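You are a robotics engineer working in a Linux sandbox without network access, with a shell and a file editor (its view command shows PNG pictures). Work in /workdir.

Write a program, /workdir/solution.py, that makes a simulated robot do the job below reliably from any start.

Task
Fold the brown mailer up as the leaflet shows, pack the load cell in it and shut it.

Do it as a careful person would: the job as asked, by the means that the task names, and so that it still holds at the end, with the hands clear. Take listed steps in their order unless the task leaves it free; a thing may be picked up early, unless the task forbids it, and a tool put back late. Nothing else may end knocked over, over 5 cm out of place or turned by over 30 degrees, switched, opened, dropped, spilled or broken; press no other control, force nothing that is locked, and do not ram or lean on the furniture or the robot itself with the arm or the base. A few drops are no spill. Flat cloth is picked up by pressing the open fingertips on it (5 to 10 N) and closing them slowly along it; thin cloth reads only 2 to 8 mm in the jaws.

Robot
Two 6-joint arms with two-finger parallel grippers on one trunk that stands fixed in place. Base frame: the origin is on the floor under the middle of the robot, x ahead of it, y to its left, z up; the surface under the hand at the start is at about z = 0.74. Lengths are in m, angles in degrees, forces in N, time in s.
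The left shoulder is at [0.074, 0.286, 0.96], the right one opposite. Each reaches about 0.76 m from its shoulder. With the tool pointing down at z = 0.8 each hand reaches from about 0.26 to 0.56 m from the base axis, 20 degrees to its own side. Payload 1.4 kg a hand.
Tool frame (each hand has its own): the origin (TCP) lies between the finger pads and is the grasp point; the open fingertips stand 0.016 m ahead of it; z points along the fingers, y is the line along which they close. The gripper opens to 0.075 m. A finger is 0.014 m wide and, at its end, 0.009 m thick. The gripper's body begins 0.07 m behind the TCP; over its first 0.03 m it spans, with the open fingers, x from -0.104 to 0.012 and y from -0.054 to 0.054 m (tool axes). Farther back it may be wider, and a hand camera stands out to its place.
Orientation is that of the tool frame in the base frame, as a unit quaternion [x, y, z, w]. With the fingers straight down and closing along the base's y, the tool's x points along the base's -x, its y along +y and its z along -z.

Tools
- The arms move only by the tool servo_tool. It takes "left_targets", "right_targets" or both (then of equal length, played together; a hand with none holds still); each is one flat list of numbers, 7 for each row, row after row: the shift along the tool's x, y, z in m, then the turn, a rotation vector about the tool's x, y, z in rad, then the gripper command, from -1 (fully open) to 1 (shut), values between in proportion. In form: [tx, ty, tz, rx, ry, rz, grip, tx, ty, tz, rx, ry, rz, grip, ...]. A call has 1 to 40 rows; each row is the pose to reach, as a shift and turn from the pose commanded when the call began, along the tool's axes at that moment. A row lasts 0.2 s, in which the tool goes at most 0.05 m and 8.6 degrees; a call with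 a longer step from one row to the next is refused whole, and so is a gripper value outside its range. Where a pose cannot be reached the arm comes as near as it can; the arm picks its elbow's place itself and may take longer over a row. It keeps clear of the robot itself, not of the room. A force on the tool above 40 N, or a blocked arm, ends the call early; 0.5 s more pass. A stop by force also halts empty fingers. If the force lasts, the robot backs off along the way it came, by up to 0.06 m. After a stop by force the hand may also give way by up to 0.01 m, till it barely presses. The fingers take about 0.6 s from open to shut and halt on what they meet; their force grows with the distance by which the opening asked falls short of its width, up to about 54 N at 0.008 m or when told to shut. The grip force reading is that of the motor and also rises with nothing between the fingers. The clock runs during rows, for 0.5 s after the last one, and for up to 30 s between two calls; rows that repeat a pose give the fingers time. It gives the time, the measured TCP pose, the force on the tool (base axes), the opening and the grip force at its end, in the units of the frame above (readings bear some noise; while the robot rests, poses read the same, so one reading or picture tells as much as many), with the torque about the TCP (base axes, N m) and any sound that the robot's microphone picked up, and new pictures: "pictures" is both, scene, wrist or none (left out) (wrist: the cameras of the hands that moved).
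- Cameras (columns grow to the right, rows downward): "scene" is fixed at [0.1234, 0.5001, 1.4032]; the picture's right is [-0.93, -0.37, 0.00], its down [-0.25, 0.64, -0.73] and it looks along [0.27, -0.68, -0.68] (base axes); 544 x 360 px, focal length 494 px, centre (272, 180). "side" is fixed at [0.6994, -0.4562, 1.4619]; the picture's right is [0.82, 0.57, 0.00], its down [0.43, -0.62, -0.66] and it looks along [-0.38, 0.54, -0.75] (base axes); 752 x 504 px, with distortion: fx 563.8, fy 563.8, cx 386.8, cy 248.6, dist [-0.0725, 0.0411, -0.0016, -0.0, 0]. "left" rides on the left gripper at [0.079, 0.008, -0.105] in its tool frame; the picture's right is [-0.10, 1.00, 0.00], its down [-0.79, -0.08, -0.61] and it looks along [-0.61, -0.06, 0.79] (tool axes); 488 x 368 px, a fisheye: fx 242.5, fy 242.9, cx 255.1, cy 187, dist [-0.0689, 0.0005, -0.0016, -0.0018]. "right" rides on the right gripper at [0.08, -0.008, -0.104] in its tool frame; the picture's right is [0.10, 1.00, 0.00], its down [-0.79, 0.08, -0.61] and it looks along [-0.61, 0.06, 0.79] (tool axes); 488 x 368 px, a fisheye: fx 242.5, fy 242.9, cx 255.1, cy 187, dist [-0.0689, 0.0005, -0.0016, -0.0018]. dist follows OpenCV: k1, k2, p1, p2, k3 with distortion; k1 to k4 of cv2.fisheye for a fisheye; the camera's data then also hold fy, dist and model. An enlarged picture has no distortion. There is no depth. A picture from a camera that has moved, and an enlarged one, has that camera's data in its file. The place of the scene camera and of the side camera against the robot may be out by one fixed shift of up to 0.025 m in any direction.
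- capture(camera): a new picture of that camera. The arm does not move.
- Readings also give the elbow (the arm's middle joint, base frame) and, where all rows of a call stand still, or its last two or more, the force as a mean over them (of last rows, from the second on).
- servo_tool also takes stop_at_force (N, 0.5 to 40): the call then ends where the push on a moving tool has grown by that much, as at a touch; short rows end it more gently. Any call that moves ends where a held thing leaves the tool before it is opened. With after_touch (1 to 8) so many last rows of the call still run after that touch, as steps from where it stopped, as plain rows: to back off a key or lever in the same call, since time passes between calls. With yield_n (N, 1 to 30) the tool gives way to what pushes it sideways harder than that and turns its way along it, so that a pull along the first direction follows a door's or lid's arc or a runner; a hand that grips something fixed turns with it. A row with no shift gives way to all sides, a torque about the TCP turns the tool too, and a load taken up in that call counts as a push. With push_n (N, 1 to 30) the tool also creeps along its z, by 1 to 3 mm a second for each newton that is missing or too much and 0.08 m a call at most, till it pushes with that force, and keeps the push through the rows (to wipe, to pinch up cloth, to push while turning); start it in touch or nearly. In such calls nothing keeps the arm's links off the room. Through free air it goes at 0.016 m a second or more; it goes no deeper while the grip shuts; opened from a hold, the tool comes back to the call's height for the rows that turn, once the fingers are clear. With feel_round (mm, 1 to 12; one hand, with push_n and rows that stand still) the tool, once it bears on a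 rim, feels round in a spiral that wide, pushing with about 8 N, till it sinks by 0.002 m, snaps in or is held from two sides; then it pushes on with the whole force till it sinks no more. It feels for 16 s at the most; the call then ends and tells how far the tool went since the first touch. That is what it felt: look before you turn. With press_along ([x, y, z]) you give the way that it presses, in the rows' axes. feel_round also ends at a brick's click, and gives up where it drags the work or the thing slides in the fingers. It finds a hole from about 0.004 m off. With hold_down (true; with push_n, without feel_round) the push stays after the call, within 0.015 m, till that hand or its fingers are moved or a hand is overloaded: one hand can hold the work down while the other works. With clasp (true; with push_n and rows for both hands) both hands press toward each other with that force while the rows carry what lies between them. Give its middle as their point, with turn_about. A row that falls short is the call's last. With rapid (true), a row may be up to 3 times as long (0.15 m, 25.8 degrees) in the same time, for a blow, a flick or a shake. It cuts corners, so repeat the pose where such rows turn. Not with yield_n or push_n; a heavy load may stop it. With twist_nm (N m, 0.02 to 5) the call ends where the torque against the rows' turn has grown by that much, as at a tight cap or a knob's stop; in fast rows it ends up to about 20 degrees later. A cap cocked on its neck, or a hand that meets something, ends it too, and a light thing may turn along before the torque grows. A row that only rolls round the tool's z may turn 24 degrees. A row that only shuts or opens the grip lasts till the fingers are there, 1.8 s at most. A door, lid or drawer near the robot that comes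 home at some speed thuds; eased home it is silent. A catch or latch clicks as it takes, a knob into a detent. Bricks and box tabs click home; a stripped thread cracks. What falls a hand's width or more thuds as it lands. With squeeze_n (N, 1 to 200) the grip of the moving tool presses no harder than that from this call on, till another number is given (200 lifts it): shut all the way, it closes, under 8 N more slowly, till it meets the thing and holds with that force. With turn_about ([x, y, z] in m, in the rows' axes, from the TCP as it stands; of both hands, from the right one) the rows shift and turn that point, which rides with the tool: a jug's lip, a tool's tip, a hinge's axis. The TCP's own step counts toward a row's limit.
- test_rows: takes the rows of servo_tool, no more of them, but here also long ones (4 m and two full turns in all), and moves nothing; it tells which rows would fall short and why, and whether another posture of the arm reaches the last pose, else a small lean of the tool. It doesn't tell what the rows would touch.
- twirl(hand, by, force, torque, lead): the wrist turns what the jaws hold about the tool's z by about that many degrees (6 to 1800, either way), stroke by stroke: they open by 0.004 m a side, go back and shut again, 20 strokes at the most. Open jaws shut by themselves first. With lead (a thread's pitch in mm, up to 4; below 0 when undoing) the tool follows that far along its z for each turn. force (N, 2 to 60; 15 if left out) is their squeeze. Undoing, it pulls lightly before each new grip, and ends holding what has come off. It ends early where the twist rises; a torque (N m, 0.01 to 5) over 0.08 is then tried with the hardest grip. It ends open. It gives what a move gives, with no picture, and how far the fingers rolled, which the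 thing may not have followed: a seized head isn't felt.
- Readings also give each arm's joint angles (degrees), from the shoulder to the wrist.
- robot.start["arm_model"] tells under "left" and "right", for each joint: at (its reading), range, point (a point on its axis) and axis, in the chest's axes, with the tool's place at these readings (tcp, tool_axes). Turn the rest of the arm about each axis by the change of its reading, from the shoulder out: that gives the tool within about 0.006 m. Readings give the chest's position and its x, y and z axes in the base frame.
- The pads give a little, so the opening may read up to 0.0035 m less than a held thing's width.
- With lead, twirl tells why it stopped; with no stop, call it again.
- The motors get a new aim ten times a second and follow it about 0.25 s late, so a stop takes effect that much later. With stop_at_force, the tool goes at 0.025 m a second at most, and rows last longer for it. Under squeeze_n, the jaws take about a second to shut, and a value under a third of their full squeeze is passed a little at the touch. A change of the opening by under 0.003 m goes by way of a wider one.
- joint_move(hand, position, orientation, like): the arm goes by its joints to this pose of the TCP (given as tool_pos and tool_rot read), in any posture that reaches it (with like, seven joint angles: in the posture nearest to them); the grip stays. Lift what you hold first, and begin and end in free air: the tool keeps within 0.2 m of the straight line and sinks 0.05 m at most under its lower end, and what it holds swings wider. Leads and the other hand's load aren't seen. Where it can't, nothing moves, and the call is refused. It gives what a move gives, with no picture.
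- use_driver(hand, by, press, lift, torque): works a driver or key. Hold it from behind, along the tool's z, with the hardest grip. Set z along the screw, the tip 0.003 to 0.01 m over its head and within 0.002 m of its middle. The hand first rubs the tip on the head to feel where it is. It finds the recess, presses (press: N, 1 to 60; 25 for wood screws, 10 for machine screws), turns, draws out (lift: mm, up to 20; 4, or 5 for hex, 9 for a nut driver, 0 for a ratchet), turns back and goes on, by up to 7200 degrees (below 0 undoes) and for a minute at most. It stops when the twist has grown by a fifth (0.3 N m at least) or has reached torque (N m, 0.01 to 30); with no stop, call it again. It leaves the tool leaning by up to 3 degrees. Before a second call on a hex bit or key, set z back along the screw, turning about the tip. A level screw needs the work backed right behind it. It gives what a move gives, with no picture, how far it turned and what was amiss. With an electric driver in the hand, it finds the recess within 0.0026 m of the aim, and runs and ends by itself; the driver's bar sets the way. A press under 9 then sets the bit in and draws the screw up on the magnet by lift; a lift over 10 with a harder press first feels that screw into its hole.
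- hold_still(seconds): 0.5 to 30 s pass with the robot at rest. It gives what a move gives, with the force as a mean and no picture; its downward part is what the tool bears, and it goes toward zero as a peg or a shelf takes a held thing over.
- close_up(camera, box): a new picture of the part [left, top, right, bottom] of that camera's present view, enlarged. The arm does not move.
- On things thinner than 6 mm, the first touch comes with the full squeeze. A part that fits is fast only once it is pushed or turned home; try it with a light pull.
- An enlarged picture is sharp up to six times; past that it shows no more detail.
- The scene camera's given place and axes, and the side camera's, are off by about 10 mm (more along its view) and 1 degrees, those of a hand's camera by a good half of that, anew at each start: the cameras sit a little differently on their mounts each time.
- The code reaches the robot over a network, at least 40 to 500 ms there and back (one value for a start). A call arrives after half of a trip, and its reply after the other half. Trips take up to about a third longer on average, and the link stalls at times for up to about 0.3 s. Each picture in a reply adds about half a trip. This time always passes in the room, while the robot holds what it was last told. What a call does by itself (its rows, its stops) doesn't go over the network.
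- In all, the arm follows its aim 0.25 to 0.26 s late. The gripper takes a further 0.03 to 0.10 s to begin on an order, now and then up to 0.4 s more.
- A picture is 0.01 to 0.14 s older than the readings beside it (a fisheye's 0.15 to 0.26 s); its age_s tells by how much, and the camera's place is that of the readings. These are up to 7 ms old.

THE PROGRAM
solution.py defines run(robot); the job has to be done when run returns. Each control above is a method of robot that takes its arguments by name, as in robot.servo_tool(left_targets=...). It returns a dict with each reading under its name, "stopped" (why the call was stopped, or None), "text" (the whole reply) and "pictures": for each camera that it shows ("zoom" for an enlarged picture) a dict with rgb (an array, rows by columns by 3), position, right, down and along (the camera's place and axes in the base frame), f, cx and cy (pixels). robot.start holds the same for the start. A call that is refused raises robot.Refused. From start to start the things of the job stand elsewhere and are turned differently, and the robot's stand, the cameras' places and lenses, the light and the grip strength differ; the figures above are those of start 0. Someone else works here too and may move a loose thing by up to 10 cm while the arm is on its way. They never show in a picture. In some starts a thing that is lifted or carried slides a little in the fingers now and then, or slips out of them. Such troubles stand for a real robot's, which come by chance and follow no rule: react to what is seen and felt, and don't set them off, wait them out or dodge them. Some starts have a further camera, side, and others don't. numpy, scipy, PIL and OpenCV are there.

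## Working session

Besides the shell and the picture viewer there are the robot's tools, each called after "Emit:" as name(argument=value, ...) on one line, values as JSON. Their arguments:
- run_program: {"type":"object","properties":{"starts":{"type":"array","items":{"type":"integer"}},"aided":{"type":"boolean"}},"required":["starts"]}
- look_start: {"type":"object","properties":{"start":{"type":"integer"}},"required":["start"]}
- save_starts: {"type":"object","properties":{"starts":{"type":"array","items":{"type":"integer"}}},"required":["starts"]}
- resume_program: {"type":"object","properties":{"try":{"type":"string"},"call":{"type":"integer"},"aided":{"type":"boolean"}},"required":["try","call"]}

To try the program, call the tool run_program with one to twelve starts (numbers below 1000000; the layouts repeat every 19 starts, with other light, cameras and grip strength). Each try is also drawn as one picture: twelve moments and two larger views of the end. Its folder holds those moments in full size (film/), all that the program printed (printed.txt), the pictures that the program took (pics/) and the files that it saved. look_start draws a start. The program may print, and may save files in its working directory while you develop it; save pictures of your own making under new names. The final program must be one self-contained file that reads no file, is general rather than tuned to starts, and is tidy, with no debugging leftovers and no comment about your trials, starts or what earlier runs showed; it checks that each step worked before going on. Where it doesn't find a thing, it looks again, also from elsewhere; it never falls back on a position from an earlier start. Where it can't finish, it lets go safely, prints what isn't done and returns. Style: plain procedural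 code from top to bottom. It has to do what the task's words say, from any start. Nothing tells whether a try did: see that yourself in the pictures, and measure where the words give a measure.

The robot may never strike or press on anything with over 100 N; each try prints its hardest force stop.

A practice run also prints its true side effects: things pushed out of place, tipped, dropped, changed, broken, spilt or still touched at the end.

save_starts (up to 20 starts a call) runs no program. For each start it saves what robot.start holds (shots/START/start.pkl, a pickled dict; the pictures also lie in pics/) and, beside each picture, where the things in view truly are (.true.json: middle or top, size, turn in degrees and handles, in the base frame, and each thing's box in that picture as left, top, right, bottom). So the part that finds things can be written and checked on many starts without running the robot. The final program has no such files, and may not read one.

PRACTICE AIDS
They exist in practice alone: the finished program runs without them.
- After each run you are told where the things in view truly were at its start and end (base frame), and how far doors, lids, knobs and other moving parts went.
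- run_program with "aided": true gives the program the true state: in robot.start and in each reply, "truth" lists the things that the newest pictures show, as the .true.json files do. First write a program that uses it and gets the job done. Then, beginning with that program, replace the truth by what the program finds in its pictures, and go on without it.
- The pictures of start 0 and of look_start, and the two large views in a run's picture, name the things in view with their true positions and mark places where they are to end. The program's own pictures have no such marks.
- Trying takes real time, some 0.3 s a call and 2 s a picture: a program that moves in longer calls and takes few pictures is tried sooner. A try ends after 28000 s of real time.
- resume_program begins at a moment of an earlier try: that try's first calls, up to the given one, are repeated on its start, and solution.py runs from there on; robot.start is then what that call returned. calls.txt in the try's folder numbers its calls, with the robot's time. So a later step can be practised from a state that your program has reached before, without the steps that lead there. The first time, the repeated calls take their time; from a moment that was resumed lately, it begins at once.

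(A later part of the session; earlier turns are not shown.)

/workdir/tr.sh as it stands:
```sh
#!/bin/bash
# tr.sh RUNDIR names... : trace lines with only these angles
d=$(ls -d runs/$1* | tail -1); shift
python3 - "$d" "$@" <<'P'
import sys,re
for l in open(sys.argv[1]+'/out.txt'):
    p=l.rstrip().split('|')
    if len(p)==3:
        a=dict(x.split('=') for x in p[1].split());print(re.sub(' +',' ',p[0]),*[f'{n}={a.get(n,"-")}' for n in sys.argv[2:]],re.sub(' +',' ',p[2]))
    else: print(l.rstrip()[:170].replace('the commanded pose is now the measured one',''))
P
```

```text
truly, at the end (base frame, m): brown mailer middle [0.52, 0.075, 0.741], turned -83.0 degrees; load cell middle [0.506, 0.091, 0.761], turned 79.0 degrees; brown mailer inside top [0.524, 0.076, 0.743], turned -83.0 degrees; brown mailer left front ear middle [0.483, 0.141, 0.767], turned to 89.2 degrees (shut 90.0, open 0.0); brown mailer left wall top middle [0.512, 0.145, 0.791], turned to 81.2 degrees (shut 90.0, open 0.0); brown mailer left outer wall middle [0.512, 0.148, 0.766], turned to 89.5 degrees (shut 90.0, open 0.0); brown mailer left inner wall middle [0.513, 0.141, 0.768], turned to 97.8 degrees (shut 90.0, open 0.0); brown mailer left lid wing middle [0.512, 0.134, 0.804], turned to 99.9 degrees (shut 90.0, open 0.0); brown mailer front wall middle [0.472, 0.07, 0.765], turned to 79.2 degrees (shut 90.0, open 0.0); brown mailer left back ear middle [0.537, 0.148, 0.764], turned to 89.3 degrees (shut 90.0, open 0.0); brown mailer tuck flap middle [0.477, 0.07, 0.837], turned to 55.7 degrees (shut 90.0, open 0.0); brown mailer lid middle [0.53, 0.076, 0.817], turned to 49.6 degrees (shut 90.0, open 0.0); brown mailer back wall middle [0.563, 0.08, 0.766], turned to 91.6 degrees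 (shut 90.0, open 0.0); brown mailer right lid wing middle [0.526, 0.017, 0.804], turned to 103.3 degrees (shut 90.0, open 0.0); brown mailer right front ear middle [0.498, 0.002, 0.767], turned to 89.2 degrees (shut 90.0, open 0.0); brown mailer right inner wall middle [0.528, 0.009, 0.768], turned to 99.2 degrees (shut 90.0, open 0.0)
truly, parts that move: brown mailer right outer wall turns from 90 (shut) to 0 (open) degrees: -0 at the start, -0 to 90.5 on the way, 89.5 at the end; brown mailer right front ear turns from 90 (shut) to 0 (open) degrees: -0 at the start, -0 to 137.6 on the way, 89.2 at the end; brown mailer right wall top turns from 90 (shut) to 0 (open) degrees: -0 at the start, -0.1 to 96 on the way, 79.8 at the end; brown mailer front wall turns from 90 (shut) to 0 (open) degrees: 0 at the start, 0 to 111.2 on the way, 79.2 at the end; brown mailer right inner wall turns from 90 (shut) to 0 (open) degrees: -0 at the start, -0 to 109.1 on the way, 99.2 at the end; brown mailer right back ear turns from 90 (shut) to 0 (open) degrees: 0 at the start, -2.6 to 159.6 on the way, 89.3 at the end; brown mailer back wall turns from 90 (shut) to 0 (open) degrees: -0 at the start, -0 to 136.5 on the way, 91.6 at the end; brown mailer left outer wall turns from 90 (shut) to 0 (open) degrees: -0 at the start, -0 to 90.5 on the way, 89.5 at the end

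start 15: the program ran to its end; ended at 1103 s after 521 calls; force stops 0; side effects: none; picture: runs/086_start15/film.png
truly, at the start (base frame, m): brown mailer middle [0.331, 0.099, 0.741], turned -65.0 degrees; load cell middle [0.564, 0.011, 0.758], turned -112.0 degrees; brown mailer inside top [0.335, 0.101, 0.743], turned -65.0 degrees; red cable nut middle [0.435, -0.327, 0.897], turned -90.0 degrees; cable bushing middle [0.435, -0.327, 0.881], turned -90.0 degrees; blue head plate middle [0.435, -0.327, 0.869], turned -90.0 degrees; rubber middle [0.435, -0.327, 0.855], turned -90.0 degrees; neck disc middle [0.435, -0.327, 0.842], turned -90.0 degrees; rubber middle [0.435, -0.327, 0.83], turned -90.0 degrees; neck disc middle [0.435, -0.327, 0.817], turned -90.0 degrees; brown mailer left back ear middle [0.355, 0.208, 0.741], turned to 0.0 degrees (shut 90.0, open 0.0); rubber middle [0.435, -0.327, 0.805], turned -90.0 degrees; brown mailer left outer wall middle [0.29, 0.188, 0.741], turned to -0.0 degrees (shut 90.0, open 0.0); brown mailer left wall top middle [0.278, 0.214, 0.741], turned to -0.0 degrees (shut 90.0, open 0.0); brown mailer left inner wall middle [0.267, 0.238, 0.741], turned to -0.0 degrees (shut 90.0, open 0.0); neck disc middle [0.435, -0.327, 0.792], turned -90.0 degrees
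truly, at the end (base frame, m): brown mailer middle [0.556, 0.065, 0.741], turned -72.0 degrees; load cell middle [0.543, 0.08, 0.761], turned -80.0 degrees; red cable nut middle [0.435, -0.327, 0.897], turned -90.0 degrees; cable bushing middle [0.435, -0.327, 0.881], turned -90.0 degrees; blue head plate middle [0.435, -0.327, 0.869], turned -90.0 degrees; rubber middle [0.435, -0.327, 0.855], turned -90.0 degrees; neck disc middle [0.435, -0.327, 0.842], turned -90.0 degrees; rubber middle [0.435, -0.327, 0.83], turned -90.0 degrees; neck disc middle [0.435, -0.327, 0.817], turned -90.0 degrees; rubber middle [0.435, -0.327, 0.805], turned -90.0 degrees; neck disc middle [0.435, -0.327, 0.792], turned -90.0 degrees; rubber middle [0.435, -0.327, 0.78], turned -90.0 degrees; scrap tray middle [0.475, -0.472, 0.752], turned -90.0 degrees; cracked rubber middle [0.465, -0.187, 0.748], turned -90.0 degrees; brown mailer left wall top middle [0.534, 0.132, 0.791], turned to 79.3 degrees (shut 90.0, open 0.0); brown mailer left lid wing middle [0.537, 0.121, 0.804], turned to 100.0 degrees (shut 90.0, open 0.0)
truly, parts that move: brown mailer left back ear turns from 90 (shut) to 0 (open) degrees: 0 at the start, -1.3 to 156.5 on the way, 89.3 at the end; brown mailer left outer wall turns from 90 (shut) to 0 (open) degrees: -0 at the start, -0 to 90.6 on the way, 89.5 at the end; brown mailer left wall top turns from 90 (shut) to 0 (open) degrees: -0 at the start, -0 to 97.4 on the way, 79.3 at the end; brown mailer left inner wall turns from 90 (shut) to 0 (open) degrees: -0 at the start, -0 to 107.1 on the way, 99.7 at the end; brown mailer back wall turns from 90 (shut) to 0 (open) degrees: -0 at the start, -0 to 135.4 on the way, 91.3 at the end; brown mailer lid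 turns from 90 (shut) to 0 (open) degrees: -0 at the start, -2.4 to 85.8 on the way, 49.8 at the end; brown mailer left lid wing turns from 90 (shut) to 0 (open) degrees: 0 at the start, 0 to 172 on the way, 100 at the end; brown mailer right back ear turns from 90 (shut) to 0 (open) degrees: 0 at the start, -1.4 to 155.8 on the way, 89.3 at the end

start 16: the program ran to its end; ended at 919 s after 518 calls; force stops 0; side effects: cell box flap is still touched; cell box left roll is still touched; picture: runs/086_start16/film.png
truly, at the start (base frame, m): brown mailer middle [0.356, 0.103, 0.741], turned -56.0 degrees; load cell middle [0.463, -0.094, 0.758], turned 109.0 degrees; brown mailer inside top [0.359, 0.105, 0.743], turned -56.0 degrees; red cable nut middle [0.435, -0.377, 0.897], turned -90.0 degrees; cable bushing middle [0.435, -0.377, 0.881], turned -90.0 degrees; blue head plate middle [0.435, -0.377, 0.869], turned -90.0 degrees; rubber middle [0.435, -0.377, 0.855], turned -90.0 degrees; brown mailer left back ear middle [0.363, 0.213, 0.741], turned to 0.0 degrees (shut 90.0, open 0.0); brown mailer left wall top middle [0.286, 0.207, 0.741], turned to -0.0 degrees (shut 90.0, open 0.0); brown mailer left outer wall middle [0.302, 0.184, 0.741], turned to -0.0 degrees (shut 90.0, open 0.0); brown mailer left inner wall middle [0.271, 0.23, 0.741], turned to -0.0 degrees (shut 90.0, open 0.0); neck disc middle [0.435, -0.377, 0.842], turned -90.0 degrees; rubber middle [0.435, -0.377, 0.83], turned -90.0 degrees; brown mailer left lid wing middle [0.425, 0.244, 0.741], turned to 0.0 degrees (shut 90.0, open 0.0); neck disc middle [0.435, -0.377, 0.817], turned -90.0 degrees; brown mailer left front ear middle [0.251, 0.139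, 0.741], turned to -0.0 degrees (shut 90.0, open 0.0)
truly, at the end (base frame, m): brown mailer middle [0.514, 0.001, 0.741], turned -88.0 degrees; load cell middle [0.506, 0.014, 0.761], turned 109.0 degrees; brown mailer inside top [0.518, 0.001, 0.743], turned -88.0 degrees; brown mailer left front ear middle [0.481, 0.07, 0.768], turned to 89.5 degrees (shut 90.0, open 0.0); brown mailer left wall top middle [0.512, 0.071, 0.791], turned to 78.8 degrees (shut 90.0, open 0.0); brown mailer left lid wing middle [0.514, 0.06, 0.791], turned to 98.6 degrees (shut 90.0, open 0.0); brown mailer tuck flap middle [0.464, -0.001, 0.817], turned to 37.1 degrees (shut 90.0, open 0.0); brown mailer left inner wall middle [0.512, 0.067, 0.768], turned to 100.2 degrees (shut 90.0, open 0.0); brown mailer left outer wall middle [0.511, 0.074, 0.766], turned to 89.4 degrees (shut 90.0, open 0.0); brown mailer front wall middle [0.465, -0.001, 0.765], turned to 77.3 degrees (shut 90.0, open 0.0); brown mailer left back ear middle [0.539, 0.072, 0.766], turned to 89.2 degrees (shut 90.0, open 0.0); brown mailer lid middle [0.523, 0.001, 0.806], turned to 73.0 degrees (shut 90.0, open 0.0); brown mailer back wall middle [0.56, 0.002, 0.766], turned to 84.9 degrees (shut 90.0, open 0.0); brown mailer right lid wing middle [0.518, -0.057, 0.791], turned to 103.3 degrees (shut 90.0, open 0.0); brown mailer right front ear middle [0.485, -0.07, 0.768], turned to 89.3 degrees (shut 90.0, open 0.0); brown mailer right wall top middle [0.516, -0.069, 0.791], turned to 79.6 degrees (shut 90.0, open 0.0)
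truly, parts that move: brown mailer left back ear turns from 90 (shut) to 0 (open) degrees: 0 at the start, -1.2 to 158.8 on the way, 89.2 at the end; brown mailer left wall top turns from 90 (shut) to 0 (open) degrees: -0 at the start, -0.1 to 96 on the way, 78.8 at the end; brown mailer left outer wall turns from 90 (shut) to 0 (open) degrees: -0 at the start, -0 to 90.5 on the way, 89.4 at the end; brown mailer left inner wall turns from 90 (shut) to 0 (open) degrees: -0 at the start, -0.1 to 110.3 on the way, 100.2 at the end; brown mailer left lid wing turns from 90 (shut) to 0 (open) degrees: 0 at the start, -0.1 to 172 on the way, 98.6 at the end; brown mailer left front ear turns from 90 (shut) to 0 (open) degrees: -0 at the start, -0 to 136.8 on the way, 89.5 at the end; brown mailer back wall turns from 90 (shut) to 0 (open) degrees: -0 at the start, -0 to 135.2 on the way, 84.9 at the end; brown mailer lid turns from 90 (shut) to 0 (open) degrees: -0 at the start, -2 to 93.5 on the way, 73 at the end

start 17: the program ran to its end; ended at 1202 s after 586 calls; force stops 0; side effects: cell box front is still touched; cell box flap is still touched; picture: runs/086_start17/film.png
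truly, at the start (base frame, m): brown mailer middle [0.491, 0.187, 0.741], turned 132.0 degrees; load cell middle [0.59, -0.086, 0.758], turned -166.0 degrees; brown mailer inside top [0.488, 0.184, 0.743], turned 132.0 degrees; red cable nut middle [0.485, -0.277, 0.897], turned -90.0 degrees; cable bushing middle [0.485, -0.277, 0.881], turned -90.0 degrees; blue head plate middle [0.485, -0.277, 0.869], turned -90.0 degrees; rubber middle [0.485, -0.277, 0.855], turned -90.0 degrees; neck disc middle [0.485, -0.277, 0.842], turned -90.0 degrees; rubber middle [0.485, -0.277, 0.83], turned -90.0 degrees; neck disc middle [0.485, -0.277, 0.817], turned -90.0 degrees; brown mailer right back ear middle [0.383, 0.209, 0.741], turned to 0.0 degrees (shut 90.0, open 0.0); brown mailer right inner wall middle [0.39, 0.301, 0.741], turned to -0.0 degrees (shut 90.0, open 0.0); rubber middle [0.485, -0.277, 0.805], turned -90.0 degrees; brown mailer right lid wing middle [0.337, 0.156, 0.741], turned to 0.0 degrees (shut 90.0, open 0.0); brown mailer right wall top middle [0.408, 0.281, 0.741], turned to -0.0 degrees (shut 90.0, open 0.0); neck disc middle [0.485, -0.277, 0.792], turned -90.0 degrees
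truly, at the end (base frame, m): brown mailer middle [0.453, 0.18, 0.741], turned -90.0 degrees; load cell middle [0.458, 0.193, 0.761], turned -100.0 degrees; brown mailer inside top [0.457, 0.18, 0.743], turned -90.0 degrees; brown mailer left front ear middle [0.423, 0.25, 0.768], turned to 89.2 degrees (shut 90.0, open 0.0); brown mailer left wall top middle [0.453, 0.25, 0.791], turned to 79.5 degrees (shut 90.0, open 0.0); brown mailer left lid wing middle [0.458, 0.242, 0.794], turned to 88.5 degrees (shut 90.0, open 0.0); brown mailer left inner wall middle [0.453, 0.246, 0.768], turned to 99.5 degrees (shut 90.0, open 0.0); brown mailer left outer wall middle [0.453, 0.253, 0.766], turned to 89.4 degrees (shut 90.0, open 0.0); brown mailer tuck flap middle [0.408, 0.18, 0.821], turned to 47.0 degrees (shut 90.0, open 0.0); brown mailer front wall middle [0.404, 0.18, 0.765], turned to 78.3 degrees (shut 90.0, open 0.0); brown mailer left back ear middle [0.482, 0.25, 0.766], turned to 89.2 degrees (shut 90.0, open 0.0); brown mailer lid middle [0.465, 0.18, 0.809], turned to 70.5 degrees (shut 90.0, open 0.0); brown mailer back wall middle [0.5, 0.18, 0.766], turned to 82.7 degrees (shut 90.0, open 0.0); brown mailer right lid wing middle [0.457, 0.122, 0.794], turned to 103.2 degrees (shut 90.0, open 0.0); brown mailer right front ear middle [0.422, 0.11, 0.768], turned to 89.2 degrees (shut 90.0, open 0.0); brown mailer right inner wall middle [0.453, 0.113, 0.768], turned to 99.6 degrees (shut 90.0, open 0.0)
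truly, parts that move: brown mailer right back ear turns from 90 (shut) to 0 (open) degrees: 0 at the start, -1 to 159.7 on the way, 89.2 at the end; brown mailer right inner wall turns from 90 (shut) to 0 (open) degrees: -0 at the start, -0.1 to 110.3 on the way, 99.6 at the end; brown mailer right lid wing turns from 90 (shut) to 0 (open) degrees: 0 at the start, 0 to 172 on the way, 103.2 at the end; brown mailer right wall top turns from 90 (shut) to 0 (open) degrees: -0 at the start, -0.1 to 97.9 on the way, 79.4 at the end; brown mailer right outer wall turns from 90 (shut) to 0 (open) degrees: -0 at the start, -0 to 90.5 on the way, 89.4 at the end; brown mailer back wall turns from 90 (shut) to 0 (open) degrees: -0 at the start, -0.1 to 135 on the way, 82.7 at the end; brown mailer front wall turns from 90 (shut) to 0 (open) degrees: 0 at the start, 0 to 110.4 on the way, 78.3 at the end; brown mailer lid turns from 90 (shut) to 0 (open) degrees: -0 at the start, -2.1 to 93.5 on the way, 70.5 at the end

start 18: the program ran to its end; ended at 1045 s after 534 calls; force stops 0; side effects: none; picture: runs/086_start18/film.png
truly, at the start (base frame, m): brown mailer middle [0.419, 0.126, 0.741], turned -120.0 degrees; load cell middle [0.665, -0.032, 0.758], turned 155.0 degrees; brown mailer inside top [0.423, 0.124, 0.743], turned -120.0 degrees; brown mailer right inner wall middle [0.342, -0.006, 0.741], turned to -0.0 degrees (shut 90.0, open 0.0); brown mailer right wall top middle [0.356, 0.017, 0.741], turned to -0.0 degrees (shut 90.0, open 0.0); brown mailer right outer wall middle [0.37, 0.041, 0.741], turned to -0.0 degrees (shut 90.0, open 0.0); brown mailer front wall middle [0.361, 0.16, 0.741], turned to 0.0 degrees (shut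 90.0, open 0.0); brown mailer right back ear middle [0.433, 0.015, 0.741], turned to 0.0 degrees (shut 90.0, open 0.0); brown mailer right front ear middle [0.317, 0.083, 0.741], turned to -0.0 degrees (shut 90.0, open 0.0); brown mailer left front ear middle [0.406, 0.236, 0.741], turned to -0.0 degrees (shut 90.0, open 0.0); brown mailer right lid wing middle [0.496, -0.011, 0.741], turned to 0.0 degrees (shut 90.0, open 0.0); brown mailer left outer wall middle [0.469, 0.21, 0.741], turned to -0.0 degrees (shut 90.0, open 0.0); red cable nut middle [0.535, -0.327, 0.897], turned -90.0 degrees; brown mailer back wall middle [0.479, 0.091, 0.741], turned to -0.0 degrees (shut 90.0, open 0.0); blue head plate middle [0.535, -0.327, 0.869], turned -90.0 degrees; brown mailer left wall top middle [0.483, 0.234, 0.741], turned to -0.0 degrees (shut 90.0, open 0.0)
truly, at the end (base frame, m): brown mailer middle [0.531, 0.064, 0.741], turned -67.0 degrees; load cell middle [0.524, 0.079, 0.761], turned 161.0 degrees; brown mailer inside top [0.535, 0.065, 0.743], turned -67.0 degrees; brown mailer tuck flap middle [0.492, 0.047, 0.841], turned to 47.3 degrees (shut 90.0, open 0.0); brown mailer left lid wing middle [0.507, 0.118, 0.805], turned to 99.5 degrees (shut 90.0, open 0.0); brown mailer left wall top middle [0.504, 0.128, 0.791], turned to 80.8 degrees (shut 90.0, open 0.0); brown mailer lid middle [0.54, 0.068, 0.817], turned to 48.9 degrees (shut 90.0, open 0.0); brown mailer left front ear middle [0.478, 0.117, 0.766], turned to 89.3 degrees (shut 90.0, open 0.0); brown mailer left inner wall middle [0.505, 0.125, 0.768], turned to 98.3 degrees (shut 90.0, open 0.0); brown mailer left outer wall middle [0.502, 0.131, 0.766], turned to 89.5 degrees (shut 90.0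, open 0.0); brown mailer left back ear middle [0.526, 0.138, 0.764], turned to 89.3 degrees (shut 90.0, open 0.0); brown mailer front wall middle [0.489, 0.046, 0.765], turned to 84.6 degrees (shut 90.0, open 0.0); brown mailer right lid wing middle [0.554, 0.01, 0.805], turned to 103.2 degrees (shut 90.0, open 0.0); brown mailer back wall middle [0.571, 0.081, 0.766], turned to 91.6 degrees (shut 90.0, open 0.0); brown mailer right wall top middle [0.559, -0.001, 0.791], turned to 80.9 degrees (shut 90.0, open 0.0); brown mailer right front ear middle [0.534, -0.011, 0.766], turned to 89.3 degrees (shut 90.0, open 0.0)
truly, parts that move: brown mailer right inner wall turns from 90 (shut) to 0 (open) degrees: -0 at the start, -0 to 109.2 on the way, 98.2 at the end; brown mailer right wall top turns from 90 (shut) to 0 (open) degrees: -0 at the start, -0.1 to 97 on the way, 80.9 at the end; brown mailer right outer wall turns from 90 (shut) to 0 (open) degrees: -0 at the start, -0 to 90.5 on the way, 89.5 at the end; brown mailer front wall turns from 90 (shut) to 0 (open) degrees: 0 at the start, 0 to 109.5 on the way, 84.6 at the end; brown mailer right back ear turns from 90 (shut) to 0 (open) degrees: 0 at the start, -1.8 to 158.7 on the way, 89.3 at the end; brown mailer right front ear turns from 90 (shut) to 0 (open) degrees: -0 at the start, -0 to 137.7 on the way, 89.3 at the end; brown mailer left front ear turns from 90 (shut) to 0 (open) degrees: -0 at the start, -0 to 137.3 on the way, 89.3 at the end; brown mailer right lid wing turns from 90 (shut) to 0 (open) degrees: 0 at the start, -0.6 to 172 on the way, 103.2 at the end
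```

```bash
cd /workdir; for s in 2 4 8 9 11 13 15 16 17 18; do echo "## $s"; grep -E '^(>>|FAILED|CRASH|DONE|  !|== 12|== 13)' runs/086_start$s/out.txt | grep -v "left the tool" | cut -c1-130; done; tail -7 runs/086_start9/out.txt | cut -c1-200
```

```text
## 2
  ! 260 ['seat_tab'] heard click
  ! 292 ['seat_tab'] heard click
== 12 shut the lid call 320 t 692.4 
>> 454 Trying to shut the lid: the lid does not stay shut.
>> 472 Trying to shut the lid: the left hand missed the front wall.
>> 490 Trying to shut the lid: the left hand missed the front wall.
>> 508 Trying to shut the lid: the left hand missed the front wall.
CRASH     reply = note(S['robot'].servo_tool(pictures='none', **targets, **options))
## 4
  ! 260 ['seat_tab'] heard click
  ! 305 ['seat_tab'] heard click
== 12 shut the lid call 333 t 708.4 
>> 469 Trying to shut the lid: the lid does not stay shut.
>> 487 Trying to shut the lid: the left hand missed the front wall.
>> 505 Trying to shut the lid: the left hand missed the front wall.
>> 523 Trying to shut the lid: the left hand missed the front wall.
CRASH     return make_view(hand, S['robot'].capture(camera=hand)['pictures'][hand])
## 8
  ! 72 ['lever_wall'] stopped stopped in row 2 (left hand): the force on the tool passed its limit at 40 N (the readings are from 
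>> 74 Trying to raise the front wall: stopped in row 2 (left hand): the force on the tool passed its limit at 40 N (the readings a
  ! 273 ['seat_tab'] heard click
  ! 320 ['seat_tab'] heard click
== 12 shut the lid call 348 t 707.8 
>> 488 Trying to shut the lid: the lid does not stay shut.
>> 503 Trying to shut the lid: the left hand missed the front wall.
>> 521 Trying to shut the lid: the left hand missed the front wall.
>> 539 Trying to shut the lid: the left hand missed the front wall.
CRASH     reply = note(S['robot'].servo_tool(pictures='none', **targets, **options))
## 9
>> 92 Trying to raise the back wall: no hand reaches the front wall.
>> 97 Trying to raise the back wall: no hand reaches the front wall.
>> 99 Trying to raise the back wall: no hand reaches the front wall.
>> 101 Trying to raise the back wall: no hand reaches the front wall.
>> 103 Trying to raise the back wall: no hand reaches the front wall.
FAILED 4
## 11
  ! 246 ['seat_tab'] heard click
  ! 281 ['seat_tab'] heard click
== 12 shut the lid call 309 t 656.8 
>> 445 Trying to shut the lid: the lid does not stay shut.
>> 463 Trying to shut the lid: the left hand missed the front wall.
>> 481 Trying to shut the lid: the left hand missed the front wall.
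>> 499 Trying to shut the lid: the left hand missed the front wall.
CRASH     return make_view(hand, S['robot'].capture(camera=hand)['pictures'][hand])
## 13
  ! 247 ['seat_tab'] heard click
  ! 294 ['seat_tab'] heard click
== 12 shut the lid call 322 t 805.1 
>> 462 Trying to shut the lid: the lid does not stay shut.
>> 480 Trying to shut the lid: the left hand missed the front wall.
>> 498 Trying to shut the lid: the left hand missed the front wall.
CRASH     TRUTH.clear(); r = S['robot'].capture(camera=CAM); t = TRUTH.get('brown mailer', {})
## 15
  ! 246 ['seat_tab'] heard click
== 12 shut the lid call 320 t 799.0 
>> 458 Trying to shut the lid: the lid does not stay shut.
>> 476 Trying to shut the lid: the left hand missed the front wall.
>> 494 Trying to shut the lid: the left hand missed the front wall.
>> 515 Trying to shut the lid: the left hand missed the front wall.
CRASH     reply = note(S['robot'].servo_tool(pictures='none', **targets, **options))
## 16
  ! 247 ['seat_tab'] heard click
  ! 289 ['seat_tab'] heard click
== 12 shut the lid call 317 t 676.0 
>> 459 Trying to shut the lid: the lid does not stay shut.
>> 477 Trying to shut the lid: the left hand missed the front wall.
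>> 498 Trying to shut the lid: the left hand missed the front wall.
CRASH     TRUTH.clear(); r = S['robot'].capture(camera=CAM); t = TRUTH.get('brown mailer', {})
## 17
  ! 255 ['seat_tab'] heard click
  ! 357 ['seat_tab'] heard click
== 12 shut the lid call 385 t 903.6 
>> 527 Trying to shut the lid: the lid does not stay shut.
>> 545 Trying to shut the lid: the left hand missed the front wall.
>> 563 Trying to shut the lid: the left hand missed the front wall.
CRASH     reply = note(S['robot'].servo_tool(pictures='none', **targets, **options))
## 18
  ! 258 ['seat_tab'] heard click
  ! 305 ['seat_tab'] heard click
== 12 shut the lid call 333 t 774.2 
>> 473 Trying to shut the lid: the lid does not stay shut.
>> 491 Trying to shut the lid: the left hand missed the front wall.
>> 509 Trying to shut the lid: the left hand missed the front wall.
>> 527 Trying to shut the lid: the left hand missed the front wall.
CRASH     reply = note(S['robot'].servo_tool(pictures='none', **targets, **options))
  92 look r [327 122 -48] [16.   2.1 -0.5] front=28/31 q 0.86
>> 92 Trying to raise the back wall: no hand reaches the front wall.
>> 97 Trying to raise the back wall: no hand reaches the front wall.
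>> 99 Trying to raise the back wall: no hand reaches the front wall.
>> 101 Trying to raise the back wall: no hand reaches the front wall.
>> 103 Trying to raise the back wall: no hand reaches the front wall.
FAILED 4
```

```bash
cd /workdir; ./tr.sh 086_start4 flap wingL back lid front | awk '/^== 12/{f=1} f' | grep -v "left the tool" | sed 's/shut_lid://' | cut -c1-150 | sed -n '18,72p'
```

```text
 370 1859 r[49 43 91] g12.8  flap=- wingL=- back=87 lid=- front=-  [436 128 741] -92.0 0
 372 1859 r[49 45 90] g3.7  flap=- wingL=- back=87 lid=- front=-  [433 127 741] -93.0 0
 374 1859 l[-41 44 88] g2.1  flap=- wingL=- back=87 lid=- front=-  [433 127 741] -93.0 0
 376 1859 l[-41 46 88] g44.0  flap=- wingL=- back=87 lid=- front=-  [433 127 741] -93.0 0
 378 1859 l[-119 46 140] g44.0  flap=- wingL=- back=87 lid=- front=86  [433 127 741] -93.0 0
 380 1859 r[50 46 88] g3.7  flap=- wingL=- back=87 lid=-2 front=86  [434 128 741] -94.0 0
  382 look l [434 147 -92] [ 0.2 18.8  2.5] front=86/86 back=87/87 lid=-2/-2 wingR=170/172 q 0.96
 385 1860 l[-95 72 88] g0.0  flap=- wingL=- back=87 lid=-2 front=-  [434 128 741] -94.0 0
 387 1860 l[-95 49 87] g0.0 r[46 53 88] g3.7  flap=- wingL=12 back=87 lid=-2 front=-  [433 128 741] -93.0 0
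 389 1860 l[-92 51 88] g11.9 r[45 52 88] g3.7  flap=- wingL=20 back=87 lid=- front=-  [432 127 741] -92.0 0
 391 1860 l[-89 50 88] g27.4 r[45 52 88] g3.7  flap=- wingL=34 back=87 lid=- front=-  [432 127 741] -92.0 0
 393 1860 l[-80 48 89] g43.4 r[45 51 89] g3.7  flap=- wingL=58 back=87 lid=- front=-  [432 127 741] -92.0 0
 395 1860 l[-70 45 91] g41.7 r[44 50 88] g3.7  flap=- wingL=79 back=87 lid=- front=-  [432 127 741] -92.0 0
 397 1860 l[-59 45 92] g39.9 r[44 50 88] g3.8  flap=- wingL=108 back=87 lid=- front=-  [433 127 741] -92.0 0
 399 1860 l[-48 46 90] g38.2 r[44 50 88] g3.8  flap=- wingL=132 back=87 lid=- front=-  [433 127 741] -93.0 0
 401 1860 l[-33 39 90] g19.6 r[46 53 88] g3.8  flap=- wingL=151 back=86 lid=- front=-  [434 128 741] -93.0 0
 403 1860 l[-43 42 92] g12.6  flap=- wingL=158 back=86 lid=- front=-  [433 128 741] -93.0 0
 405 1860 l[-47 42 93] g12.6  flap=- wingL=154 back=86 lid=- front=-  [433 128 741] -93.0 0
 407 1860 l[-51 42 94] g12.6  flap=- wingL=148 back=86 lid=- front=-  [433 128 741] -93.0 0
 409 1860 l[-49 46 93] g3.9  flap=- wingL=172 back=86 lid=- front=-  [433 128 742] -93.0 0
 411 1860 l[-49 46 93] g3.9  flap=- wingL=172 back=86 lid=- front=-  [433 128 741] -93.0 0
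 413 1860 l[-49 29 91] g51.8  flap=- wingL=98 back=86 lid=- front=-  [433 128 741] -93.0 0
 415 1860 l[-118 30 95] g51.8  flap=- wingL=98 back=86 lid=- front=-  [433 128 741] -93.0 0
 417 1860 l[-146 29 139] g51.8  flap=- wingL=98 back=86 lid=- front=86  [433 128 741] -93.0 0
  419 look l [432 146 -91] [-0.5 17.7  2.4] front=85/86 back=86/86 wingL=104/98 q 0.96
 422 1862 l[ 0 80 171] g0.0  flap=- wingL=98 back=86 lid=- front=86  [433 128 741] -93.0 0
 424 1862 l[ 1 63 166] g0.0 r[46 54 88] g3.8  flap=13 wingL=98 back=86 lid=- front=86  [433 128 741] -93.0 0
 426 1862 l[ 1 63 169] g7.8 r[45 54 88] g3.8  flap=17 wingL=98 back=86 lid=- front=86  [433 128 741] -93.0 0
 428 1862 l[ 1 56 167] g7.3 r[45 54 88] g3.8  flap=23 wingL=98 back=86 lid=- front=86  [432 128 741] -93.0 0
 430 1862 l[ 1 54 166] g19.4 r[45 53 88] g3.8  flap=30 wingL=98 back=86 lid=- front=86  [431 127 742] -92.0 0
 432 1862 l[ 1 57 166] g31.9 r[45 52 88] g3.8  flap=33 wingL=98 back=86 lid=- front=86  [431 127 741] -91.0 0
 434 1862 l[ 1 55 165] g31.9 r[45 52 88] g3.8  flap=35 wingL=98 back=86 lid=- front=86  [431 127 741] -91.0 0
 436 1862 l[ 1 54 159] g42.5 r[45 52 88] g3.8  flap=55 wingL=98 back=86 lid=- front=86  [431 127 741] -91.0 0
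 438 1862 l[ 1 50 141] g42.6 r[45 52 88] g3.8  flap=92 wingL=98 back=86 lid=- front=86  [431 127 741] -91.0 0
 440 1862 l[ 2 51 135] g42.8 r[44 51 88] g3.8  flap=105 wingL=98 back=86 lid=- front=86  [431 127 741] -91.0 0
 442 1862 l[ 4 46 139] g26.6 r[45 52 88] g4.0  flap=90 wingL=98 back=86 lid=- front=86  [431 127 741] -92.0 0
 444 1863 r[44 52 90] g4.1  flap=90 wingL=98 back=86 lid=- front=86  [431 127 741] -92.0 0
 446 1863 r[47 36 90] g51.9  flap=90 wingL=98 back=86 lid=- front=86  [431 127 741] -92.0 0
 448 1863 r[114 39 89] g51.9  flap=90 wingL=98 back=86 lid=- front=-  [431 127 741] -92.0 0
 450 1863 r[146 38 139] g51.9  flap=89 wingL=98 back=86 lid=- front=-  [431 127 741] -92.0 0
 453 1871 l[ 5 5 123] g26.6  flap=95 wingL=98 back=92 lid=19 front=86  [431 127 741] -92.0 0
 455 1871 l[ 7 -13 109] g31.0  flap=88 wingL=98 back=92 lid=33 front=86  [431 127 741] -92.0 0
 457 1871 l[ 9 -31 82] g35.0  flap=69 wingL=98 back=92 lid=60 front=86  [431 127 741] -92.0 0
 459 1871 l[ 9 -36 69] g35.0  flap=63 wingL=98 back=92 lid=71 front=86  [431 127 741] -92.0 0
 461 1871 l[ 9 -38 59] g35.8  flap=54 wingL=98 back=92 lid=80 front=86  [432 127 741] -92.0 0
 463 1876 l[ 9 -49 69] g60.4  flap=53 wingL=98 back=92 lid=73 front=86  [427 126 741] -94.0 0
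 465 1877 l[ 8 -52 55] g60.5  flap=29 wingL=98 back=- lid=85 front=85  [427 126 741] -94.0 0
 467 1879 l[-18 -50 123] g60.5  flap=45 wingL=98 back=92 lid=49 front=85  [427 126 741] -94.0 0
  469 look l [426 144 -91] [-0.8 18.   2.6] front=84/85 back=92/92 lid=48/49 flap=47/45 wingR=97/103 q 0.92
>> 469 Trying to shut the lid: the lid does not stay shut.
  477 look l [426 144 -91] [-1.1 18.3  2.5] front=84/85 back=92/92 q 0.93
  480 look l [426 145 -92] [-0.9 18.7  2.4] front=84/85 back=92/92 q 0.92
 483 1859 l[-54 -46 69] g30.4  flap=45 wingL=98 back=92 lid=54 front=85  [436 117 741] -92.0 0
 485 1859 l[-31 -38 54] g30.2  flap=45 wingL=98 back=92 lid=64 front=85  [454 95 741] -89.0 0
 487 1859 l[-27 -35 52] g0.0  flap=45 wingL=98 back=92 lid=49 front=85  [448 92 741] -83.0 0
```

```bash
cd /workdir; wc -l src/*.py; grep -n "^def " src/p4.py
```

```text
  116 src/harness.py
  292 src/p1.py
  270 src/p2.py
  493 src/p3.py
  905 src/p4.py
 2076 total
3:def outline_on_table(frame):
9:def kept_clear(frame):
24:def cell_key(place, turn, gap, load=0):
28:def cell_turns(hand, end, headings):
45:def pick_cell(hand, end, headings):
64:def carry_cell(hand, route, headings):
83:def set_cell_aside():
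100:def heel_key(stance, y, by, gap, push, span=None):
108:def lever_plan(frame):
119:def slide_within_reach():
146:def wedge_edge(hand, stance, gaps):
165:def lever_wall(hand, stance):
196:def raise_front_wall():
223:def wall_key(grasp, angle, gap=0, force=0, facing=None):
232:def grip_wall(hand, grasp, facing):
241:def carry_plan(goal):
271:def lies_at(goal, within):
276:def carry_to(goal):
303:def carry_to_bench():
310:def side_grasp(hand, y=-80):
314:def let_go(hand):
327:def hold_front(hand, y=-80):
349:def behind_lid(radius, angle):
353:def get_under_lid():
369:def crease_back_wall():
398:def raise_back_wall():
413:def side_lean(hand, camera, towards, by):
418:def fold_ear(hand, wall):
439:def fold_ears(hand):
452:def side_turn(hand, outwards, forwards):
457:def side_names(hand):
461:def roll_keys(hand):
476:def side_state(hand, *bends):
480:def lift_side(hand):
499:def raise_right_side():
511:def side_key(hand, outwards, gap, x, force=0, y=1, z=14, forwards=38):
517:def gather_side(hand):
531:def doubt_side(hand):
539:def tuck_side(hand):
552:def seat_tab(hand):
569:def leave_side(hand):
576:def crease(name, angles, along):
583:def wing_turn(hand, angles):
593:def lid_key(hand, angles, gap=0, force=0):
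599:def grip_lid(hand):
607:def leave_lid(hand, k):
614:def seat_with_lid_drawn(hand):
630:def side_is_locked(hand):
634:def close_side(hand):
658:def cell_is_packed():
665:def pack_cell():
681:def curl_key(name, angles, along, turn, radius, angle, gap, off=0):
689:def clamp_key(hand, angles, gap=0, depth=12, off=-CARD):
697:def fold_wing(hand, squeeze, steady):
721:def wing_keys(hand):
726:def leave_wing(hand, clamp, clear):
734:def flap_turn(forwards):
738:def vee_key(angles, forwards, radius, force):
749:def fold_right_wing():
776:def fold_left_wing(steady):
786:def fold_flap(angles, clamp):
802:def shut_lid():
832:def square_front():
875:def begin(robot):
887:def attempt(name, step):
898:def run(robot):
```

```bash
cd /workdir; cat src/p1.py
```

```text
"""Fold a flat mailer (FEFCO 0427) as its leaflet shows, pack the load cell in it and shut it.

Lengths are in mm, angles in degrees, forces in N. The mailer's own frame lies under the middle of its
base, with x to its right, y towards the lid and z up. The hand cameras find the mailer and the angles of
its creases by fitting a model of it to their pictures; the same fit checks each fold.
"""
from functools import lru_cache
from itertools import product

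import cv2
import numpy as np
from numpy.linalg import inv, norm
from scipy.optimize import least_squares
from scipy.spatial.transform import Rotation

HANDS = ('left', 'right')
OTHER = {'left': 'right', 'right': 'left'}
SIDE = {'left': -1, 'right': 1}     # the side of the mailer that a hand works on
TAG = {'left': 'L', 'right': 'R'}
TABLE = 740
CARD = 2.8
CELL_RADIUS, CELL_HEIGHT, CELL_WEIGHT = 26, 36, 4

S = {}                              # all that the program knows of the robot and the room


class Trouble(Exception):
    """A step did not go as meant."""


# ---------------------------------------------------------------- geometry

def cos(a):
    return np.cos(np.radians(a))


def sin(a):
    return np.sin(np.radians(a))


def rx(a):
    c, s = cos(a), sin(a)
    return np.array([[1, 0, 0], [0, c, -s], [0, s, c]])


def ry(a):
    c, s = cos(a), sin(a)
    return np.array([[c, 0, s], [0, 1, 0], [-s, 0, c]])


def rz(a):
    c, s = cos(a), sin(a)
    return np.array([[c, -s, 0], [s, c, 0], [0, 0, 1]])


def spin(vector):
    return cv2.Rodrigues(np.radians(np.array(vector, float)))[0]


def spin_of(turn):
    return np.degrees(Rotation.from_matrix(turn).as_rotvec())


def pose(place, turn=np.eye(3)):
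    matrix = np.eye(4)
    matrix[:3, :3], matrix[:3, 3] = turn, place
    return matrix


def twist(v):
    return pose(v[:3], spin(v[3:6]))


def apply(matrix, points):
    return np.asarray(points) @ matrix[:3, :3].T + matrix[:3, 3]


def on_table(x, y, yaw):
    return pose([x, y, TABLE], rz(yaw))


def azimuth(v):
    return np.degrees(np.arctan2(v[1], v[0]))


def planar(frame):
    return np.array([frame[0, 3], frame[1, 3], azimuth(frame[:3, 0])])


def wrap(a):
    return (a + 180) % 360 - 180


def unit(v):
    return v / (norm(v, axis=-1, keepdims=True) + 1e-9)


# ---------------------------------------------------------------- the arms

LIMITS = np.array([[-148, 173], [-88, 118], [2, 175], [-88, 88], [2, 178], [-118, 118]], float)
STIFFNESS = np.array([80, 80, 80, 10, 10, 10]) * 1000.0     # N mm a radian
LINKS = np.array([[0, 0, 264], [-60, 0, 245], [0, 0, 74]])
WRIST_TO_TOOL = np.array([44.1, 0, 166.3])
ARM_RADIUS = 42


def shoulder(hand):
    return np.array([60, -300 * SIDE[hand], 960])


def forward(hand, q):
    """The tool's pose at these joint angles."""
    s = SIDE[hand]
    turn = rz(s * q[0])
    place = shoulder(hand) + turn @ [20, 0, 0]
    for angle, link in zip(q[1:4], LINKS):
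        turn = turn @ ry(angle)
        place = place + turn @ link
    turn = turn @ rx(s * (q[4] - 90)) @ rz(s * q[5])
    return pose(place + turn @ WRIST_TO_TOOL, turn)


def inverse(hand, tool):
    """The joint angles for this pose of the tool, and how far they stay from the arm's limits."""
    s = SIDE[hand]
    wrist = tool[:3, 3] - tool[:3, :3] @ WRIST_TO_TOOL - shoulder(hand)
    heading = azimuth(wrist)
    turn = rz(-heading) @ tool[:3, :3]
    pitch = azimuth([turn[2, 2], turn[0, 2]]) % 360
    roll = -np.degrees(np.arcsin(np.clip(turn[1, 2], -1, 1)))
    rest = rx(-roll) @ ry(-pitch) @ turn
    out = np.hypot(*wrist[:2]) - 20 - LINKS[2, 2] * sin(pitch)
    up = wrist[2] - LINKS[2, 2] * cos(pitch)
    upper, fore = norm(LINKS[:2], axis=1)
    stretch = (out ** 2 + up ** 2 - upper ** 2 - fore ** 2) / (2 * upper * fore)
    bend = np.degrees(np.arccos(np.clip(stretch, -1, 1)))
    lift = azimuth([up, out]) - azimuth([upper + fore * cos(bend), fore * sin(bend)])
    elbow = bend + azimuth([LINKS[1, 2], -LINKS[1, 0]])
    q = np.array([s * heading, lift, elbow, pitch - lift - elbow, 90 + s * roll, s * azimuth(rest[:, 0])])
    return q, min((q - LIMITS[:, 0]).min(), (LIMITS[:, 1] - q).min(), (0.985 - stretch) * 200)


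def jacobian(hand, q, point):
    here = apply(forward(hand, q), point)
    moved = [apply(forward(hand, q + 0.01 * step), point) for step in np.eye(6)]
    return (np.array(moved) - here).T / np.radians(0.01)


@lru_cache
def hand_boxes(gap):
    """The hand as boxes in the tool's frame (middles and half sizes): fingers, body, wrist and camera."""
    slices = ((-7, 4, 17, 7.5), (-20, -8, 4, 8.5), (-34, -20, -8, 11), (-52, -32, -20, 15),
              (-78, -44, -32, 20), (-104, -64, -44, 23))
    boxes = [(x, 8, *sorted([s * gap / 2, s * (gap / 2 + thick)]), z0, z1)
             for x, z0, z1, thick in slices for s in (-1, 1)]
    boxes += [(-104, 12, -54, 54, -86, -64), (-98, -14, -29, 29, -112, -86), (-73, -15, -29, 29, -240, -112),
              (-15, 80, -12, 12, -122, -110), (72, 104, -22, 22, -131, -99)]
    boxes = np.reshape(boxes, (-1, 3, 2))
    return boxes.mean(2), np.ptp(boxes, axis=2) / 2


def arm_points(hand, tool):
    """Middles of balls that make up the forearm and the wrist."""
    q = inverse(hand, tool)[0]
    turn = rz(SIDE[hand] * q[0])
    joints = [shoulder(hand) + turn @ [20, 0, 0]]
    for angle, link in zip(q[1:4], LINKS):
        turn = turn @ ry(angle)
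        joints.append(joints[-1] + turn @ link)
    return np.array([*np.linspace(joints[1], joints[2], 7), joints[3] + turn @ [-65, 0, 0],
                     joints[3] + turn @ [-50, 0, -45]])


def hand_corners(tool, gap):
    middles, halves = hand_boxes(gap)
    return apply(tool, middles[:, None] + halves[:, None] * np.array(list(product((-1, 1), repeat=3))))


def box_distance(points, middles, halves):
    outside = abs(points[:, None] - middles) - halves
    return (norm(np.maximum(outside, 0), axis=2) + np.minimum(outside.max(2), 0)).min()


def reading(hand):
    reply = S['reply']
    return pose(np.array(reply[hand + '_tool_pos']) * 1000,
                Rotation.from_quat(reply[hand + '_tool_rot']).as_matrix())


def corrected(hand, tool):
    """Where the tool truly is when it reads so, by the calibrated joint offsets."""
    return forward(hand, inverse(hand, tool)[0] + S['offsets'][hand])


def tool_pose(hand):
    return corrected(hand, reading(hand))


def opening(hand):
    return S['reply'][hand + '_opening'] * 1000


# ---------------------------------------------------------------- the mailer

def mirror(outline):
    return [(-x, y) for x, y in outline[::-1]]


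def lay_out_panels():
    """Each panel of the flat blank: its parent, a point and the axis of its crease, and its outline."""
    middle = {
        'base': (None, 0, 1, [(73.2, -44), (73.2, 44)]),
        'front': ('base', -44, -1, [(0.1, -81.5), (5.4, -83), (9.4, -86.9), (10.9, -92.4), (70.2, -92.4),
                                    (70.2, -44)]),
        'back': ('base', 44, 1, [(70.2, 44), (70.2, 93.2)]),
        'lid': ('back', 93.2, 1, [(62.3, 93.2), (62.3, 177.6)]),
        'flap': ('lid', 177.6, 1, [(57.2, 177.6), (57.2, 199), (55.6, 207), (51, 213.8), (44.3, 218.4),
                                   (36.2, 220)])}
    paired = {
        'outer': ('base', 73.2, [(73.2, -44), (79, -45.4), (122.3, -45.4), (122.3, 45.4), (79, 45.4),
                                 (73.2, 44)]),
        'top': ('outer', 122.3, [(122.3, -41.2), (129.2, -41.2), (129.2, 41.2), (122.3, 41.2)]),
        'inner': ('top', 129.2, [(129.2, -41.2), (175.7, -38.4), (175.7, -10), (178.7, -8), (178.7, 8),
                                 (175.7, 10), (175.7, 38.4), (129.2, 41.2)]),
        'frontear': ('front', 70.2, [(70.2, -90.2), (84.5, -89.5), (109.6, -75), (109.6, -50.5), (106, -47),
                                     (70.2, -47)]),
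        'backear': ('back', 70.2, [(70.2, 47), (106, 47), (109.6, 50.5), (109.6, 75.5), (84.5, 90),
                                   (70.2, 90.8)]),
        'wing': ('lid', 62.3, [(62.3, 95.8), (69, 97), (76, 101), (83, 107), (89.5, 113.5), (96, 122),
                               (101.8, 131.5), (101.8, 157), (62.3, 170.5)])}
    panels = {name: (parent, np.array([0, y, 0]), np.array([way, 0, 0]), np.array(half + mirror(half)))
              for name, (parent, y, way, half) in middle.items()}
    for (name, (parent, x, outline)), hand in product(paired.items(), HANDS):
        s, tag = SIDE[hand], TAG[hand]
        panels[name + tag] = (parent if parent in middle else parent + tag, np.array([s * x, 0, 0]),
                              np.array([0, -s, 0]), np.array(outline if s > 0 else mirror(outline)))
    return panels


def rim_points(spacing):
    """Points all along the panels' outlines: place, the step along the outline there, and the panel."""
    places, steps, owners = [], [], []
    for index, (_, _, _, outline) in enumerate(PANELS.values()):
        outline = np.c_[outline, np.zeros(len(outline))]
        for a, b in zip(outline, np.roll(outline, -1, 0)):
            count = max(1, int(norm(b - a) / spacing))
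            places += [a + (b - a) * (i + 0.5) / count for i in range(count)]
            steps += [(b - a) / count] * count
            owners += [index] * count
    return np.array(places), np.array(steps), np.array(owners)


PANELS = lay_out_panels()
FINE_RIM, COARSE_RIM = rim_points(4), rim_points(10)
STENCIL_ORIGIN = np.array([200, 150])
STENCILS = np.array([cv2.fillPoly(np.zeros((800, 800), np.uint8),
                                  [np.int32((outline + STENCIL_ORIGIN) * 16)], 1, shift=3)
                     for _, _, _, outline in PANELS.values()])


def panel_frames(angles):
    """For each panel, the pose that takes it from the flat blank to its place at these crease angles."""
    frames = {'base': pose([0, 0, CARD / 2])}
    for name, (parent, point, axis, _) in PANELS.items():
        if parent:
            turn = spin(axis * angles.get(name, 0))
            frames[name] = frames[parent] @ pose(point - turn @ point, turn)
    return frames


def placed_panels(frame, angles):
    return frame @ np.array(list(panel_frames(angles).values()))


def place_points(frames, points, owners):
    return np.einsum('nij,nj->ni', frames[owners, :3, :3], points) + frames[owners, :3, 3]


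def first_hit(frames, points, faces):
    """Where rays from the origin first meet card; 1 is at the given points, infinity is nowhere."""
    back = inv(frames)
    eye, rays = back[:, :3, 3], points @ back[:, :3, :3].transpose(0, 2, 1)
    nearest = np.full(len(points), np.inf)
    for face in faces:
        along = (face - eye[:, 2:]) / np.where(abs(rays[..., 2]) < 1e-6, 1e-6, rays[..., 2])
        spot = np.clip((eye[:, None, :2] + along[..., None] * rays[..., :2] + STENCIL_ORIGIN) * 2 + 0.5, 0, 799)
        column, row = spot.astype(int).transpose(2, 0, 1)
        met = (STENCILS[np.arange(len(frames))[:, None], row, column] > 0) & (along > 0)
        nearest = np.minimum(nearest, np.where(met, along, np.inf).min(0))
    return nearest
```

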